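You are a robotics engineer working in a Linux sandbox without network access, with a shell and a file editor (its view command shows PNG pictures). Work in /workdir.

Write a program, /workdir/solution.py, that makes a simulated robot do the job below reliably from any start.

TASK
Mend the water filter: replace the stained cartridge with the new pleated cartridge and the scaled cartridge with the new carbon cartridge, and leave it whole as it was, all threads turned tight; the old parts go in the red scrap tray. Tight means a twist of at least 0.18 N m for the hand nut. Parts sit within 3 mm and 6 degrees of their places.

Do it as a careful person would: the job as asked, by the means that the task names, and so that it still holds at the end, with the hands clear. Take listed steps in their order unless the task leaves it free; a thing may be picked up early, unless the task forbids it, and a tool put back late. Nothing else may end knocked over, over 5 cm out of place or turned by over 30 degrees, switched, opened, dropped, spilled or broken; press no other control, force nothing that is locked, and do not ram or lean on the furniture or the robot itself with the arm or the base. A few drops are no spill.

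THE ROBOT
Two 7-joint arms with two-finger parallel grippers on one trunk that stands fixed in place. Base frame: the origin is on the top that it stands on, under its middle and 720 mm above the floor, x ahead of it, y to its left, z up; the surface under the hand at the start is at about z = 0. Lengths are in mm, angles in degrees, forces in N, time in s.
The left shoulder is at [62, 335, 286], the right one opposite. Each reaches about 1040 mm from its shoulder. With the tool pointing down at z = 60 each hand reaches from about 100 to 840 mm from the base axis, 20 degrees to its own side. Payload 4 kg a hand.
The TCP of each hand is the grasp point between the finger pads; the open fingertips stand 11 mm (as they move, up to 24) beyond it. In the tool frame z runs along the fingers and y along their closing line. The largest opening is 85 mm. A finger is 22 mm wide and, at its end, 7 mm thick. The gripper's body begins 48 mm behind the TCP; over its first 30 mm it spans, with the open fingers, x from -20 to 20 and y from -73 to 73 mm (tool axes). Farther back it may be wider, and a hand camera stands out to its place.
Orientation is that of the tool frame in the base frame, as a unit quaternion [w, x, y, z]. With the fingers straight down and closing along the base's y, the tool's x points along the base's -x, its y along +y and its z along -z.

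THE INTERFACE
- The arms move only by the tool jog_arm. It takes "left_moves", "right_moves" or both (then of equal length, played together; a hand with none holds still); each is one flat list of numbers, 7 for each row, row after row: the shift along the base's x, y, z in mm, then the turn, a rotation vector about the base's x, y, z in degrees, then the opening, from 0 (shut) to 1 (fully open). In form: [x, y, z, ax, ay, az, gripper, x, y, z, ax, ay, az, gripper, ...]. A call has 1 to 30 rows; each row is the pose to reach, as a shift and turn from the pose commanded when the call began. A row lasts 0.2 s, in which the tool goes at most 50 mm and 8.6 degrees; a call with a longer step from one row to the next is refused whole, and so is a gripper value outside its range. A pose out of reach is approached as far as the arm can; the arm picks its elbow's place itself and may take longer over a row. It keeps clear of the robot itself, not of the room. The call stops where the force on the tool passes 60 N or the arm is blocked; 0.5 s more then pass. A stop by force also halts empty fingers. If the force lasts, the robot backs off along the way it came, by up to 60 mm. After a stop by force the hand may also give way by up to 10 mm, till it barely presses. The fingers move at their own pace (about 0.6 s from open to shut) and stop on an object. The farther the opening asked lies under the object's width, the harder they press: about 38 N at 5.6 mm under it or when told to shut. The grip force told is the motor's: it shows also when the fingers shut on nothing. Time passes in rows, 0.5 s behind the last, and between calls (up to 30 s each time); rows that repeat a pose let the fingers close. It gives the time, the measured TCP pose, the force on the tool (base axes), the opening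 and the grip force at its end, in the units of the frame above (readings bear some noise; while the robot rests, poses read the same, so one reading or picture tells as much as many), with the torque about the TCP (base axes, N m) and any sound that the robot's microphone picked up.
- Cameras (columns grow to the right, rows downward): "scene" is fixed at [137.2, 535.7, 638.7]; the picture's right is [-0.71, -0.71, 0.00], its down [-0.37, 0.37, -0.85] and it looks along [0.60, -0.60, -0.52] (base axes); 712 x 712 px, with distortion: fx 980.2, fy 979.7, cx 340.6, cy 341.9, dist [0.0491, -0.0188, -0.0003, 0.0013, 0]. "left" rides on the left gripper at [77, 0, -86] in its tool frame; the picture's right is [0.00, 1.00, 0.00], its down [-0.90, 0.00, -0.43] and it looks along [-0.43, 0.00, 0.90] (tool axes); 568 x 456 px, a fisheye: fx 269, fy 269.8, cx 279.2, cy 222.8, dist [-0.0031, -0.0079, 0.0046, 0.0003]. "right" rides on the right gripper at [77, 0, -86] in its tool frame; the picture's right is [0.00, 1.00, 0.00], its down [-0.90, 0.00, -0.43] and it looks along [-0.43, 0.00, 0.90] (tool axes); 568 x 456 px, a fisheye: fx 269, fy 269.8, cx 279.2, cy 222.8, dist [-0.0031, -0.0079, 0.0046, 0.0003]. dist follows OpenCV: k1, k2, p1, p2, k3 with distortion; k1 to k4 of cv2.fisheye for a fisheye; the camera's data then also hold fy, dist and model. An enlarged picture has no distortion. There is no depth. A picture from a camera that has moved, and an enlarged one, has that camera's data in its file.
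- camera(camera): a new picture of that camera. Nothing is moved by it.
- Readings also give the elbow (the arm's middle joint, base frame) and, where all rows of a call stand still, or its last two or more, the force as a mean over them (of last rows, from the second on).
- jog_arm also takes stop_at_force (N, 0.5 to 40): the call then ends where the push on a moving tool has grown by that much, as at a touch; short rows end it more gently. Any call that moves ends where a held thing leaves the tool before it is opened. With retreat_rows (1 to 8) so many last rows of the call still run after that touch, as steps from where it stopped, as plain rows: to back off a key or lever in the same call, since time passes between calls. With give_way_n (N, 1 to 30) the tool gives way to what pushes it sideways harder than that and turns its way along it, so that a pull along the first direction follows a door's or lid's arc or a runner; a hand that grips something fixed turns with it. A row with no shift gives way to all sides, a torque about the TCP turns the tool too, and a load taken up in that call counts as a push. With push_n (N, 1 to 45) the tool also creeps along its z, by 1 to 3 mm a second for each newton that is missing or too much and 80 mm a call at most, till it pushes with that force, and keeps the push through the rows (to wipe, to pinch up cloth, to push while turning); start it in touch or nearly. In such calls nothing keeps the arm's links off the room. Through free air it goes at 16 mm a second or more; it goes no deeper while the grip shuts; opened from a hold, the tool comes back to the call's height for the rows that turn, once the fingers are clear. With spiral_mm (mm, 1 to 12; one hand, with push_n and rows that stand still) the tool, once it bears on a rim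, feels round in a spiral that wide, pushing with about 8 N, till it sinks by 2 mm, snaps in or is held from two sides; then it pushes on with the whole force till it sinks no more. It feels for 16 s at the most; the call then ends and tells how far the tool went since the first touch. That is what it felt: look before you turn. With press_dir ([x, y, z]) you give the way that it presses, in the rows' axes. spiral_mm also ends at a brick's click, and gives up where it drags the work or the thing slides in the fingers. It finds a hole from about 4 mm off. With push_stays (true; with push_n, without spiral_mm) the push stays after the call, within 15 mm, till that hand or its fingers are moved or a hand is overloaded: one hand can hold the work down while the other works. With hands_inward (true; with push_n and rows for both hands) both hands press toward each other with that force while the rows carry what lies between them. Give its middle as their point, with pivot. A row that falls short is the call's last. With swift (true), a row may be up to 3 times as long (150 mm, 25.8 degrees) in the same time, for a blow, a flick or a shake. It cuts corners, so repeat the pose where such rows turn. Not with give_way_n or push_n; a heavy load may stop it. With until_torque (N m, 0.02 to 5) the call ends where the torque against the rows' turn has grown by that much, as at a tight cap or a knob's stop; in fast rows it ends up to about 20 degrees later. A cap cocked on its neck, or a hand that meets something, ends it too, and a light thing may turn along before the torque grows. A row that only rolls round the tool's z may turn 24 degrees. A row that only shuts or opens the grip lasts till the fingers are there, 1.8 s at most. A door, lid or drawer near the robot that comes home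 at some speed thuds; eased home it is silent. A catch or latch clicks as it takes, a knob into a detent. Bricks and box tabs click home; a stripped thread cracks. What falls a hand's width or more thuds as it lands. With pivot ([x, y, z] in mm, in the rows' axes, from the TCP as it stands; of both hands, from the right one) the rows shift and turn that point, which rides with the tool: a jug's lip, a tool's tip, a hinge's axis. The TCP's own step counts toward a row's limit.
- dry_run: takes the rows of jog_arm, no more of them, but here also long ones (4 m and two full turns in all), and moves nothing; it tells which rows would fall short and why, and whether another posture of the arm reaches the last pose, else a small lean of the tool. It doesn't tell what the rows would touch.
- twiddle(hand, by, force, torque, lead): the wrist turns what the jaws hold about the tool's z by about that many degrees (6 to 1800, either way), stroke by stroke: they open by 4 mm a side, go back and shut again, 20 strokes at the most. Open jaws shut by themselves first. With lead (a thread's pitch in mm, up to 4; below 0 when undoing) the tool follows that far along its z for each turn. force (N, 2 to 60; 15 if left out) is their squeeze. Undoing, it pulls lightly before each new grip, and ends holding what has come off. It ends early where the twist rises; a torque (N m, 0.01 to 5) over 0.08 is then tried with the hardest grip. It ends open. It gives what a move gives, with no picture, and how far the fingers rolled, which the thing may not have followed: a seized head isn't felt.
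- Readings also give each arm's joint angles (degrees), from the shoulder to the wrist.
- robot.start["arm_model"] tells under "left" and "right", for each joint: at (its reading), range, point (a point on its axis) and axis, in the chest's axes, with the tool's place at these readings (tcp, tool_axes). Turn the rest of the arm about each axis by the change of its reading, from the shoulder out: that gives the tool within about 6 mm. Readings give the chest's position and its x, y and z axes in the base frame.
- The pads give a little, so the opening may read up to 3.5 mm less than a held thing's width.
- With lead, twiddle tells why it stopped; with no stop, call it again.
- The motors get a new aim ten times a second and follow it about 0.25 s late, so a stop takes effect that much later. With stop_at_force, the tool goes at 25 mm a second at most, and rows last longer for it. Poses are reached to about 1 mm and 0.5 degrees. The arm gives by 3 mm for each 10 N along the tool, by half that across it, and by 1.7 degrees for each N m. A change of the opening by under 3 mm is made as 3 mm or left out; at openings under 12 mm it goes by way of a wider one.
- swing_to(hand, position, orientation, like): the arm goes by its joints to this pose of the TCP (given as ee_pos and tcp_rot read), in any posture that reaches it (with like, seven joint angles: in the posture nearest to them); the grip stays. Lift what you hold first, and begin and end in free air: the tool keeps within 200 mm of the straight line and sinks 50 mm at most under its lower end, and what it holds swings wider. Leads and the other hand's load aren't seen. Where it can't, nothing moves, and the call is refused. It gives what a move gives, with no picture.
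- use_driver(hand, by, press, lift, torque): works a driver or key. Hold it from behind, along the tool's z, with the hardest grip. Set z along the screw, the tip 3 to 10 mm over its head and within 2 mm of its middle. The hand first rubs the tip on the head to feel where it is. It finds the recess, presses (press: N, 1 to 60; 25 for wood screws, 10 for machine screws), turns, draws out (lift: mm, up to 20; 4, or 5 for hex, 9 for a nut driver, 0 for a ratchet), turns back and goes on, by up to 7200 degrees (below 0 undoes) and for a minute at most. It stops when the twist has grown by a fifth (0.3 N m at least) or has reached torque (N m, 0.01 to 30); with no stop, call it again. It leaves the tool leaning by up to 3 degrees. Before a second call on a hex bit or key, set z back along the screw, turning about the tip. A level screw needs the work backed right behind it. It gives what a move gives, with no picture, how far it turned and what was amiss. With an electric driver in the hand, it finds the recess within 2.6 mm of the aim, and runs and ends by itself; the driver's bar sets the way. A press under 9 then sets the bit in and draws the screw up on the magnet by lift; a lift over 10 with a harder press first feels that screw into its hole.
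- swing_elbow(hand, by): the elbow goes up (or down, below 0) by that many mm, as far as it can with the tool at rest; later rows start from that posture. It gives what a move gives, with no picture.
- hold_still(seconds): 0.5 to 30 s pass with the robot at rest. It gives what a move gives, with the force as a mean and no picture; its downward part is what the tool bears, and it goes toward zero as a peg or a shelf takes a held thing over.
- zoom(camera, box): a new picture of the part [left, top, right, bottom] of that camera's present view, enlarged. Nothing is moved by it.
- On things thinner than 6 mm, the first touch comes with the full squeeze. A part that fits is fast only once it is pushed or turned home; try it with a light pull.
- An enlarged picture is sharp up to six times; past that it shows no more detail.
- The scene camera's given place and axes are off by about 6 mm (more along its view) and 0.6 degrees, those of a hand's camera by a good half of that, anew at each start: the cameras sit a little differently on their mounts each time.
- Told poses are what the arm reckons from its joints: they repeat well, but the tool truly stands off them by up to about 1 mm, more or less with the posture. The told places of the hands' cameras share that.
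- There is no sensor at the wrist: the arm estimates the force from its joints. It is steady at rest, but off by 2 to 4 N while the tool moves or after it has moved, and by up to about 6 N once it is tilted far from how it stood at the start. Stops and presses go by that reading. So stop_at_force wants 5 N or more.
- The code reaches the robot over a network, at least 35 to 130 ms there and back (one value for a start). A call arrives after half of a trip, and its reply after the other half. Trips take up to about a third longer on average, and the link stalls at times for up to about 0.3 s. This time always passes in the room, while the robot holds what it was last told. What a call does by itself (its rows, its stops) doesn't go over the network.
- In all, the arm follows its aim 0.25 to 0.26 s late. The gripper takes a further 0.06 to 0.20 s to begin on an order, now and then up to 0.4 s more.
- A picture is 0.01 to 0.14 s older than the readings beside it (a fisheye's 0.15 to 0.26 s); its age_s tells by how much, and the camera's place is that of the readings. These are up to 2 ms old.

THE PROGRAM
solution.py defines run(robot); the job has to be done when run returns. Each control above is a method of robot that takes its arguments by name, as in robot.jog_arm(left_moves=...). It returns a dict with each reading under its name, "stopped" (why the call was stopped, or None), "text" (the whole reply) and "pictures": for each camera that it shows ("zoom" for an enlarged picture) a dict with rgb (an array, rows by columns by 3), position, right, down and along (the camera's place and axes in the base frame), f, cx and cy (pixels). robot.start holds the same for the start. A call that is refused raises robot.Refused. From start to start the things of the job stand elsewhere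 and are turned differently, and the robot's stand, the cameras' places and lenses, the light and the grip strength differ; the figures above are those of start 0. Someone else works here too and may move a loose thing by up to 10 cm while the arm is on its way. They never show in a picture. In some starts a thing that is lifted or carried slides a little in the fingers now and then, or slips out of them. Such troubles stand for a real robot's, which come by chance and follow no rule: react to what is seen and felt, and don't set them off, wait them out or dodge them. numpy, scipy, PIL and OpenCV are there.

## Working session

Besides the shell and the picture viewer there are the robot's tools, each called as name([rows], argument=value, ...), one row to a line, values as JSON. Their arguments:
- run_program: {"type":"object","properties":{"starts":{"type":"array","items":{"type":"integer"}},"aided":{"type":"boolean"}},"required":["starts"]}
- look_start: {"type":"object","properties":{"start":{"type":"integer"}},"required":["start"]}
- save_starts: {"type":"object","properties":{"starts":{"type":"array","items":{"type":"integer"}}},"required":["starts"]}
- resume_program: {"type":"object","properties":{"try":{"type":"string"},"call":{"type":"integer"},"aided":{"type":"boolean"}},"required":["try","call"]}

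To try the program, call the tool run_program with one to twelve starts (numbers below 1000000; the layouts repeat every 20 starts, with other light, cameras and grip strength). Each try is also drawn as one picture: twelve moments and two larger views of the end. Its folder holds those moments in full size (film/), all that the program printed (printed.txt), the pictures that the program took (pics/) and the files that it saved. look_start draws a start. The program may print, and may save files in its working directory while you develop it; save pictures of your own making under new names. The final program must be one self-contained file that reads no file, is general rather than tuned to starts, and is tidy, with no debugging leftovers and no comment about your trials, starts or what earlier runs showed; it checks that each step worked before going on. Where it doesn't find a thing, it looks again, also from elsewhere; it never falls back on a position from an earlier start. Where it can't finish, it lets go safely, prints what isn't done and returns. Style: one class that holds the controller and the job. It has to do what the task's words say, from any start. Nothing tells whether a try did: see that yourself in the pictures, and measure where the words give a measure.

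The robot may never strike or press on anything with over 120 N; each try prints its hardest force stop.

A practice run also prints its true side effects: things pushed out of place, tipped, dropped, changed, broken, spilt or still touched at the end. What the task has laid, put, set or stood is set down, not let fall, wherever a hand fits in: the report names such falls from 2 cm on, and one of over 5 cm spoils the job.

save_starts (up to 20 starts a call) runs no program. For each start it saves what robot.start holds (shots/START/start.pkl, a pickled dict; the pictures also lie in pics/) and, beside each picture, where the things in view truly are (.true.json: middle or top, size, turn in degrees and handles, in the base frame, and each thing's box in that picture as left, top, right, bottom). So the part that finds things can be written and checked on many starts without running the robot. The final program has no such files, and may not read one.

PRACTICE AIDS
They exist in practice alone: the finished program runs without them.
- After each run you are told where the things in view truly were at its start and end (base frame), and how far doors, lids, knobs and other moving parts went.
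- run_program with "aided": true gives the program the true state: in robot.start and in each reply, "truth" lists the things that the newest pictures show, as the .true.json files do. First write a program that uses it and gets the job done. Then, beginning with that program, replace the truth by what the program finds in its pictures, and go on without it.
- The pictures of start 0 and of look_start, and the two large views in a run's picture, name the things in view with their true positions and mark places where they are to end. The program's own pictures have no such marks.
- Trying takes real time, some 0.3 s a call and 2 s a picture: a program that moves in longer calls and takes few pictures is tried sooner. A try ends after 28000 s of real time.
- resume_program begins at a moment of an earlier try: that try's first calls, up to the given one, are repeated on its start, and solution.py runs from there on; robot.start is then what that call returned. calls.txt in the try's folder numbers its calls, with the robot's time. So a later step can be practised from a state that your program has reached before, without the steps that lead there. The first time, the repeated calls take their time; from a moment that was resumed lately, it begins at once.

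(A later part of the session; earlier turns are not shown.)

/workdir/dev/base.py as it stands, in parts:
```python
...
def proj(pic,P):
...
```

View /workdir/tmp/m1.png

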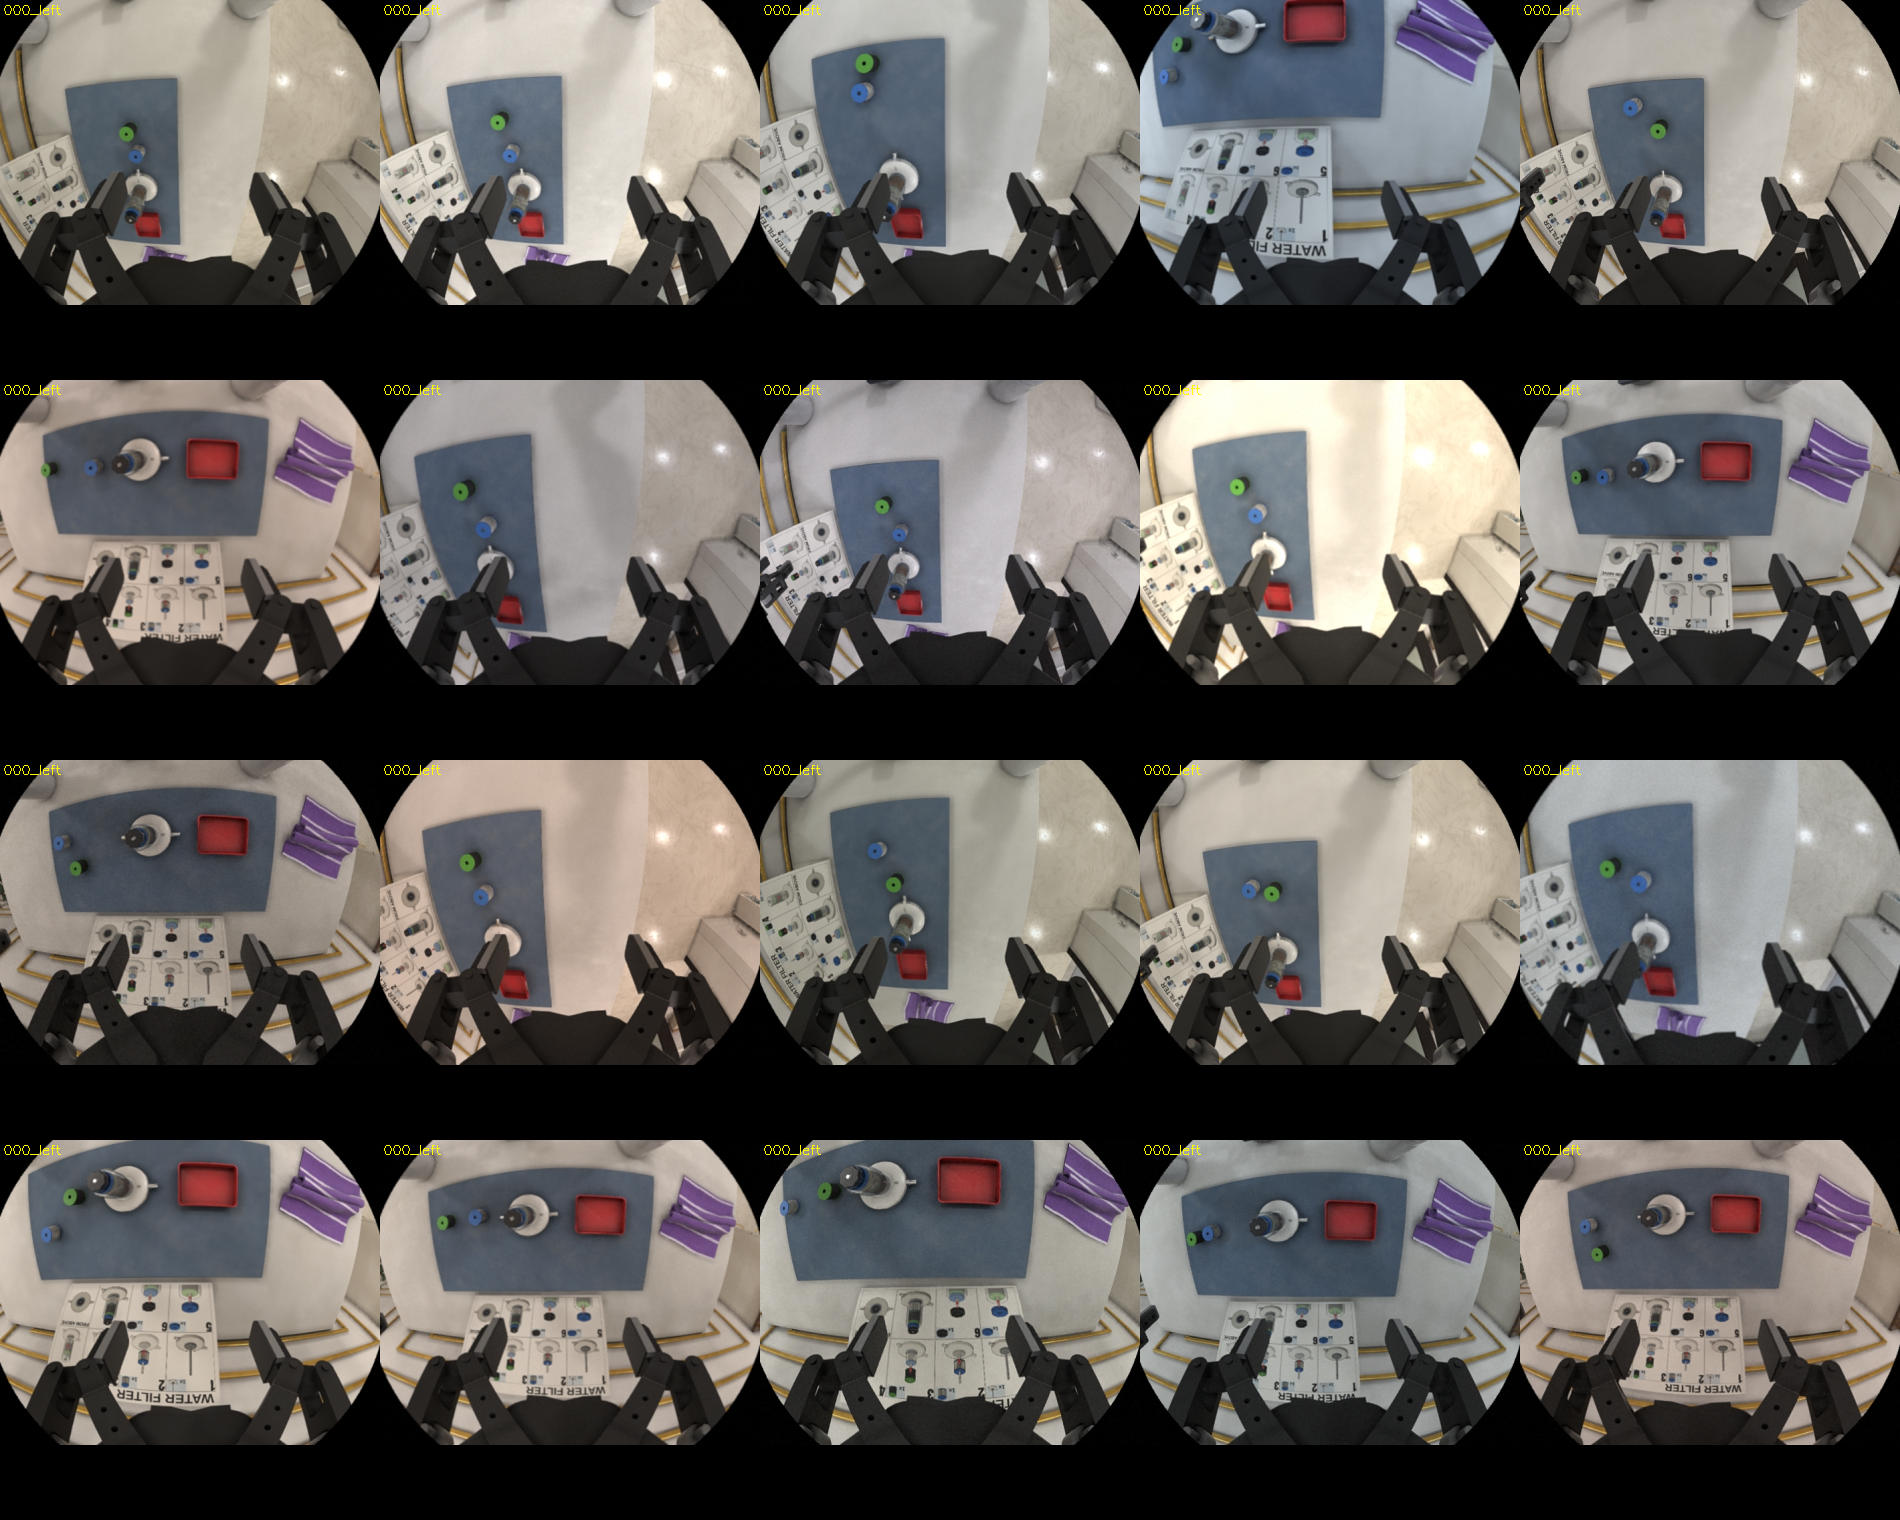

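```bash
cd /workdir; cat > tmp/col.py <<'E'
import sys; sys.path.insert(0,'dev')
from base import *
import json
def feat(c): c=np.log(np.array(c,float)+6); return np.array([c[0]-c[1],c[2]-c[1],c.mean()])
for s in range(20):
    d=pickle.load(open(f'shots/{s}/start.pkl','rb'))
    T={}
    for c in('left','right','scene'):
        for t in json.load(open(f'shots/{s}/pics/000_{c}.true.json'))['things']:
            if 'centre' in t: T[t['name']]=np.array(t['centre'])
    for c in ('left',):
        p=d['pictures'][c]
        def col(P,r,z):
            a=np.linspace(0,6.28,40); Q=np.c_[P[0]+r*np.cos(a),P[1]+r*np.sin(a),z+0*a]; u=np.round(proj(p,Q)).astype(int); ok=(u[:,0]>=0)&(u[:,0]<568)&(u[:,1]>=0)&(u[:,1]<456); u=u[ok]
            return np.median(p['rgb'][u[:,1],u[:,0]],0)
        b=col(T['hand nut'],100,8); fb=feat(b)
        print(s,d['left_ee_pos'],d['right_ee_pos'][1],b,fb[:2],'blue',feat(col(T['new pleated cartridge'],12,55))-fb,'green',feat(col(T['new carbon cartridge'],12,55))-fb,'red',feat(col(T['red scrap tray'],25,12))-fb,'white',feat(col(T['hand nut'],44,30))-fb)
E
python3 tmp/col.py
```

```text
Traceback (most recent call last):
  File "/workdir/tmp/col.py", line 17, in <module>
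    print(s,d['left_ee_pos'],d['right_ee_pos'][1],b,fb[:2],'blue',feat(col(T['new pleated cartridge'],12,55))-fb,'green',feat(col(T['new carbon cartridge'],12,55))-fb,'red',feat(col(T['red scrap tray'],25,12))-fb,'white',feat(col(T['hand nut'],44,30))-fb)
                                                                                                                                                                                      ~^^^^^^^^^^^^^^^^^^
KeyError: 'red scrap tray'
```

```bash
cd /workdir; sed -i "s/            if 'centre' in t: T\[t\['name'\]\]=np.array(t\['centre'\])/            T[t['name']]=np.array(t.get('centre',t.get('top')))/" tmp/col.py; python3 tmp/col.py
```

```text
0 [334.3, 172.7, 412.1] -125.5 [76.  83.5 87. ] [-0.09  0.04] blue [-0.28  0.35  0.1 ] green [-0.36 -0.8   0.07] red [ 1.15 -0.08 -0.15] white [ 0.13 -0.13  0.6 ]
1 [341.5, 158.0, 406.9] -136.6 [ 89. 101. 113.] [-0.12  0.11] blue [-0.29  0.3   0.12] green [-0.33 -0.8   0.09] red [ 1.18 -0.11 -0.14] white [ 0.15 -0.15  0.57]
2 [434.5, 149.1, 331.1] -216.8 [ 76.5  89.  101. ] [-0.14  0.12] blue [-0.35  0.34  0.14] green [-0.38 -0.88  0.08] red [ 1.14 -0.08 -0.27] white [ 0.14 -0.13  0.65]
3 [480.7, 252.2, 340.4] -186.9 [ 66.  82. 104.] [-0.2   0.22] blue [-0.18  0.21  0.4 ] green [-0.29 -0.73  0.21] red [ 1.1  -0.12  0.01] white [ 0.14 -0.19  0.65]
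4 [342.0, 156.4, 392.0] -105.5 [78.  86.5 96.5] [-0.1  0.1] blue [-0.34  0.32  0.16] green [-0.38 -0.84  0.06] red [ 1.16 -0.08 -0.16] white [ 0.13 -0.16  0.58]
5 [340.0, 161.4, 406.7] -144.7 [74. 78. 85.] [-0.05  0.08] blue [-0.21  0.28  0.14] green [-0.29 -0.72  0.19] red [ 1.08 -0.11 -0.06] white [ 0.15 -0.16  0.65]
6 [400.5, 226.0, 325.3] -116.1 [69.5 79.  92. ] [-0.12  0.14] blue [-0.33  0.34  0.11] green [-0.37 -0.88  0.04] red [ 1.21 -0.1  -0.27] white [ 0.15 -0.15 -0.45]
7 [337.6, 165.8, 431.2] -173.3 [ 79.5  90.5 106. ] [-0.12  0.15] blue [-0.29  0.33  0.07] green [-0.37 -0.86  0.06] red [ 1.2  -0.08 -0.19] white [ 0.14 -0.14  0.6 ]
8 [415.5, 196.5, 377.6] -148.3 [114.  124.  132.5] [-0.08  0.06] blue [-0.32  0.31  0.08] green [-0.38 -0.9   0.02] red [ 1.15 -0.12 -0.28] white [ 0.11 -0.15  0.65]
9 [327.1, 184.8, 412.9] -188.7 [70.  81.  94.5] [-0.14  0.14] blue [-0.21  0.26  0.05] green [-0.25 -0.61  0.08] red [ 1.1  -0.13 -0.04] white [ 0.15 -0.17  0.7 ]
10 [350.4, 136.8, 403.7] -120.8 [63. 68. 75.] [-0.07  0.09] blue [-0.21  0.23  0.3 ] green [-0.33 -0.77  0.14] red [ 1.08 -0.11 -0.01] white [ 0.13 -0.16  0.67]
11 [412.2, 203.9, 342.7] -168.2 [82.5 85.  92.5] [-0.03  0.08] blue [-0.33  0.33  0.11] green [-0.38 -0.91  0.03] red [ 1.19 -0.12 -0.26] white [ 0.13 -0.16  0.68]
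12 [350.9, 136.1, 413.2] -132.8 [69.  78.5 86. ] [-0.12  0.09] blue [-0.34  0.34  0.12] green [-0.37 -0.87  0.01] red [ 1.13 -0.13 -0.21] white [ 0.13 -0.15  0.69]
13 [336.0, 169.1, 390.3] -194.3 [81.  90.  95.5] [-0.1   0.06] blue [-0.34  0.36  0.13] green [-0.37 -0.85  0.04] red [ 1.17 -0.09 -0.22] white [ 0.12 -0.1   0.38]
14 [425.4, 174.7, 353.1] -191.2 [ 70.5  85.  101. ] [-0.17  0.16] blue [-0.25  0.31  0.14] green [-0.37 -0.88  0.05] red [ 1.21 -0.11 -0.27] white [ 0.15 -0.16  0.71]
15 [420.7, 185.2, 358.2] -93.9 [80.  87.5 95.5] [-0.08  0.08] blue [-0.22  0.29  0.25] green [-0.25 -0.65  0.12] red [ 1.06 -0.1  -0.03] white [ 0.14 -0.16  0.6 ]
16 [349.0, 139.5, 413.7] -118.7 [74. 81. 90.] [-0.08  0.1 ] blue [-0.22  0.27  0.14] green [-0.29 -0.73  0.21] red [ 1.06 -0.11 -0.02] white [ 0.15 -0.17  0.65]
17 [421.6, 183.0, 332.8] -160.5 [67. 77. 86.] [-0.13  0.1 ] blue [-0.14  0.22  0.44] green [-0.3  -0.77  0.02] red [ 1.05 -0.12  0.  ] white [ 0.14 -0.15  0.7 ]
18 [335.4, 169.3, 405.7] -116.2 [62. 74. 87.] [-0.16  0.15] blue [-0.24  0.28  0.2 ] green [-0.33 -0.8   0.14] red [ 1.11 -0.11 -0.06] white [ 0.15 -0.15  0.64]
19 [346.9, 144.8, 428.7] -133.8 [70.5 76.  85. ] [-0.07  0.1 ] blue [-0.21  0.23  0.2 ] green [-0.32 -0.81  0.1 ] red [ 1.05 -0.1  -0.04] white [ 0.14 -0.17  0.65]
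```

```bash
cd /workdir; python3 - <<'E'
import pickle,json,glob,numpy as np
for s in range(20):
    d=pickle.load(open(f'shots/{s}/start.pkl','rb'))
    T={}
    for f in glob.glob(f'shots/{s}/pics/*.true.json'):
        for t in json.load(open(f))['things']:
            if 'centre' in t: T[t['name']]=t
    p=d['pictures']['left']
    print(s,d['chest position'],d['arm_model']['left']['point'][0],d['left_tcp_rot'],d['right_tcp_rot'],d['right_ee_pos'],p['f'],p['cx'],p['cy'],[T[n]['centre'][2] for n in('stained cartridge','scaled cartridge','hand nut') if n in T])
E
grep -n "twiddle" runs/00[34]_start0/calls.txt runs/011_start0/calls.txt | cut -c1-250 | head; grep -n -i "come off" -B3 -A3 runs/004_start0/printed.txt | cut -c1-400 | head -30
```

```text
0 [-0.0, -0.1, 285.6] [60.0, 330.0, -128.3] [0.0, 0.0, 1.0, 0.0] [0.0, 0.0, 1.0, 0.0] [354.5, -125.5, 399.8] 269.0 279.2 222.8 [62.0, 109.0, 160.0]
1 [-0.1, 0.1, 285.9] [60.0, 330.0, -128.3] [0.0, 0.0, 1.0, 0.0] [0.0, 0.0, 1.0, 0.0] [350.4, -136.6, 425.8] 269.0 279.2 222.8 [62.0, 109.0, 160.0]
2 [-0.2, 0.0, 285.7] [60.0, 330.0, -128.3] [0.0, 0.0, 1.0, 0.0] [0.0, 0.0, 1.0, 0.0] [405.4, -216.8, 349.9] 269.0 279.2 222.8 [62.0, 109.0, 160.0]
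3 [0.1, -0.0, 285.7] [60.0, 330.0, -128.3] [-0.001, 0.0, 1.0, 0.0] [0.0, 0.0, 1.0, 0.0] [420.2, -186.9, 359.1] 269.0 279.2 222.8 [62.0, 109.0, 160.0]
4 [0.2, -0.0, 285.9] [60.0, 330.0, -128.3] [0.0, 0.0, 1.0, 0.0] [0.0, 0.0, 1.0, 0.0] [360.4, -105.5, 366.0] 269.0 279.2 222.8 [62.0, 109.0, 160.0]
5 [-0.1, -0.1, 285.8] [60.0, 330.0, -128.3] [0.0, -0.002, 1.0, -0.001] [-0.001, 0.0, 1.0, 0.0] [347.2, -144.7, 401.1] 269.0 279.2 222.8 [62.0, 109.0, 160.0]
6 [-0.0, -0.0, 285.7] [60.0, 330.0, -128.3] [0.0, 0.0, 1.0, 0.0] [0.0, 0.0, 1.0, 0.0] [357.6, -116.1, 418.5] 269.0 279.2 222.8 [62.0, 109.0, 160.0]
7 [0.1, -0.1, 285.8] [60.0, 330.0, -128.3] [0.0, 0.0, 1.0, 0.0] [0.001, 0.0, 1.0, 0.0] [425.7, -173.3, 338.9] 269.0 279.2 222.8 [62.0, 109.0, 160.0]
8 [0.0, -0.1, 285.8] [60.0, 330.0, -128.3] [0.0, 0.001, 1.0, -0.001] [0.0, 0.0, 1.0, 0.0] [435.2, -148.3, 326.4] 269.0 279.2 222.8 [62.0, 109.0, 160.0]
9 [-0.1, 0.0, 285.8] [60.0, 330.0, -128.3] [0.0, 0.0, 1.0, 0.0] [0.0, -0.001, 1.0, 0.0] [419.4, -188.7, 360.8] 269.0 279.2 222.8 [62.0, 109.0, 160.0]
10 [0.1, 0.0, 285.7] [60.0, 330.0, -128.3] [0.0, -0.001, 1.0, 0.0] [0.0, -0.001, 1.0, 0.0] [356.4, -120.8, 402.2] 269.0 279.2 222.8 [62.0, 109.0, 160.0]
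11 [0.0, 0.0, 285.8] [60.0, 330.0, -128.3] [0.0, 0.0, 1.0, 0.0] [0.0, 0.0, 1.0, 0.0] [336.8, -168.2, 402.9] 269.0 279.2 222.8 [62.0, 109.0, 160.0]
12 [0.0, 0.1, 285.9] [60.0, 330.0, -128.3] [0.0, -0.001, 1.0, 0.001] [0.0, -0.001, 1.0, 0.0] [351.8, -132.8, 432.2] 269.0 279.2 222.8 [62.0, 109.0, 160.0]
13 [-0.1, 0.2, 285.7] [60.0, 330.0, -128.3] [0.0, 0.001, 1.0, 0.0] [0.0, 0.0, 1.0, 0.0] [416.9, -194.3, 327.3] 269.0 279.2 222.8 [62.0, 109.0, 160.0]
14 [0.0, -0.1, 285.6] [60.0, 330.0, -128.3] [0.0, 0.0, 1.0, 0.0] [0.0, 0.0, 1.0, 0.001] [418.8, -191.2, 363.7] 269.0 279.2 222.8 [62.0, 109.0, 160.0]
15 [0.0, 0.2, 285.7] [60.0, 330.0, -128.3] [0.0, 0.0, 1.0, 0.0] [0.0, 0.0, 1.0, 0.0] [364.3, -93.9, 373.6] 269.0 279.2 222.8 [62.0, 109.0, 160.0]
16 [-0.1, 0.0, 285.8] [60.0, 330.0, -128.3] [0.0, 0.001, 1.0, 0.0] [0.0, 0.0, 1.0, 0.0] [356.8, -118.7, 411.3] 269.0 279.2 222.8 [62.0, 109.0, 160.0]
17 [0.2, -0.2, 285.9] [60.0, 330.0, -128.3] [0.0, 0.0, 1.0, 0.0] [0.001, -0.001, 1.0, 0.0] [430.9, -160.5, 349.0] 269.0 279.2 222.8 [62.0, 109.0, 160.0]
18 [-0.0, -0.0, 286.0] [60.0, 330.0, -128.3] [0.0, 0.0, 1.0, -0.001] [0.0, 0.0, 1.0, 0.001] [358.2, -116.2, 364.1] 269.0 279.2 222.8 [62.0, 109.0, 160.0]
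19 [-0.1, 0.1, 285.8] [60.0, 330.0, -128.3] [-0.001, 0.0, 1.0, 0.0] [0.0, 0.0, 1.0, 0.0] [351.4, -133.8, 406.0] 269.0 279.2 222.8 [62.0, 109.0, 160.0]
runs/003_start0/calls.txt:10:10 35.9 s twiddle
runs/003_start0/calls.txt:12:12 78.0 s twiddle
runs/003_start0/calls.txt:14:14 120.0 s twiddle
runs/004_start0/calls.txt:10:10 35.9 s twiddle
runs/004_start0/calls.txt:12:12 78.0 s twiddle
runs/004_start0/calls.txt:14:14 120.0 s twiddle
runs/004_start0/calls.txt:15:15 193.2 s twiddle
runs/004_start0/calls.txt:17:17 236.2 s twiddle
runs/011_start0/calls.txt:10:10 35.9 s twiddle
runs/011_start0/calls.txt:12:12 78.0 s twiddle
1-clock: 193.2 | fingers rolled: -720.0 | strokes: 6
2-1  t 193.2 p [640.0, 14.9, 180.8] q [-0.01, 0.965, -0.261, -0.012] F [1.2, 1.3, 0.5] M [-0.23, 0.15, -0.02] op 53.7 0.1 J [28.0, 57.6, -2.7, 36.3, 3.1, 87.7, 0.6] stop None
3-{'name': 'hand nut', 'centre': [640.0, 15.0, 166.0], 'size': [36.0, 36.0, 20.0], 'yaw': 180.0, 'tilt': 0, 'foot_top_z': [156.0, 176.0]}
4:clock: 236.2 | fingers rolled: -530.0 | strokes: 4 | stopped: it has come off its thread and is still held
5:3  t 236.2 p [640.6, 14.6, 186.9] q [-0.012, 0.345, 0.939, 0.007] F [2.2, 1.3, -0.2] M [-0.35, 0.48, -0.11] op 35.9 37.6 J [35.4, 58.1, 24.5, 35.8, -19.8, 90.1, -161.0] stop it has come off its thread and is still held
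6-{'name': 'hand nut', 'centre': [640.0, 15.0, 172.0], 'size': [36.0, 36.0, 20.0], 'yaw': -9.0, 'tilt': 3, 'foot_top_z': [161.0, 184.0]}
```

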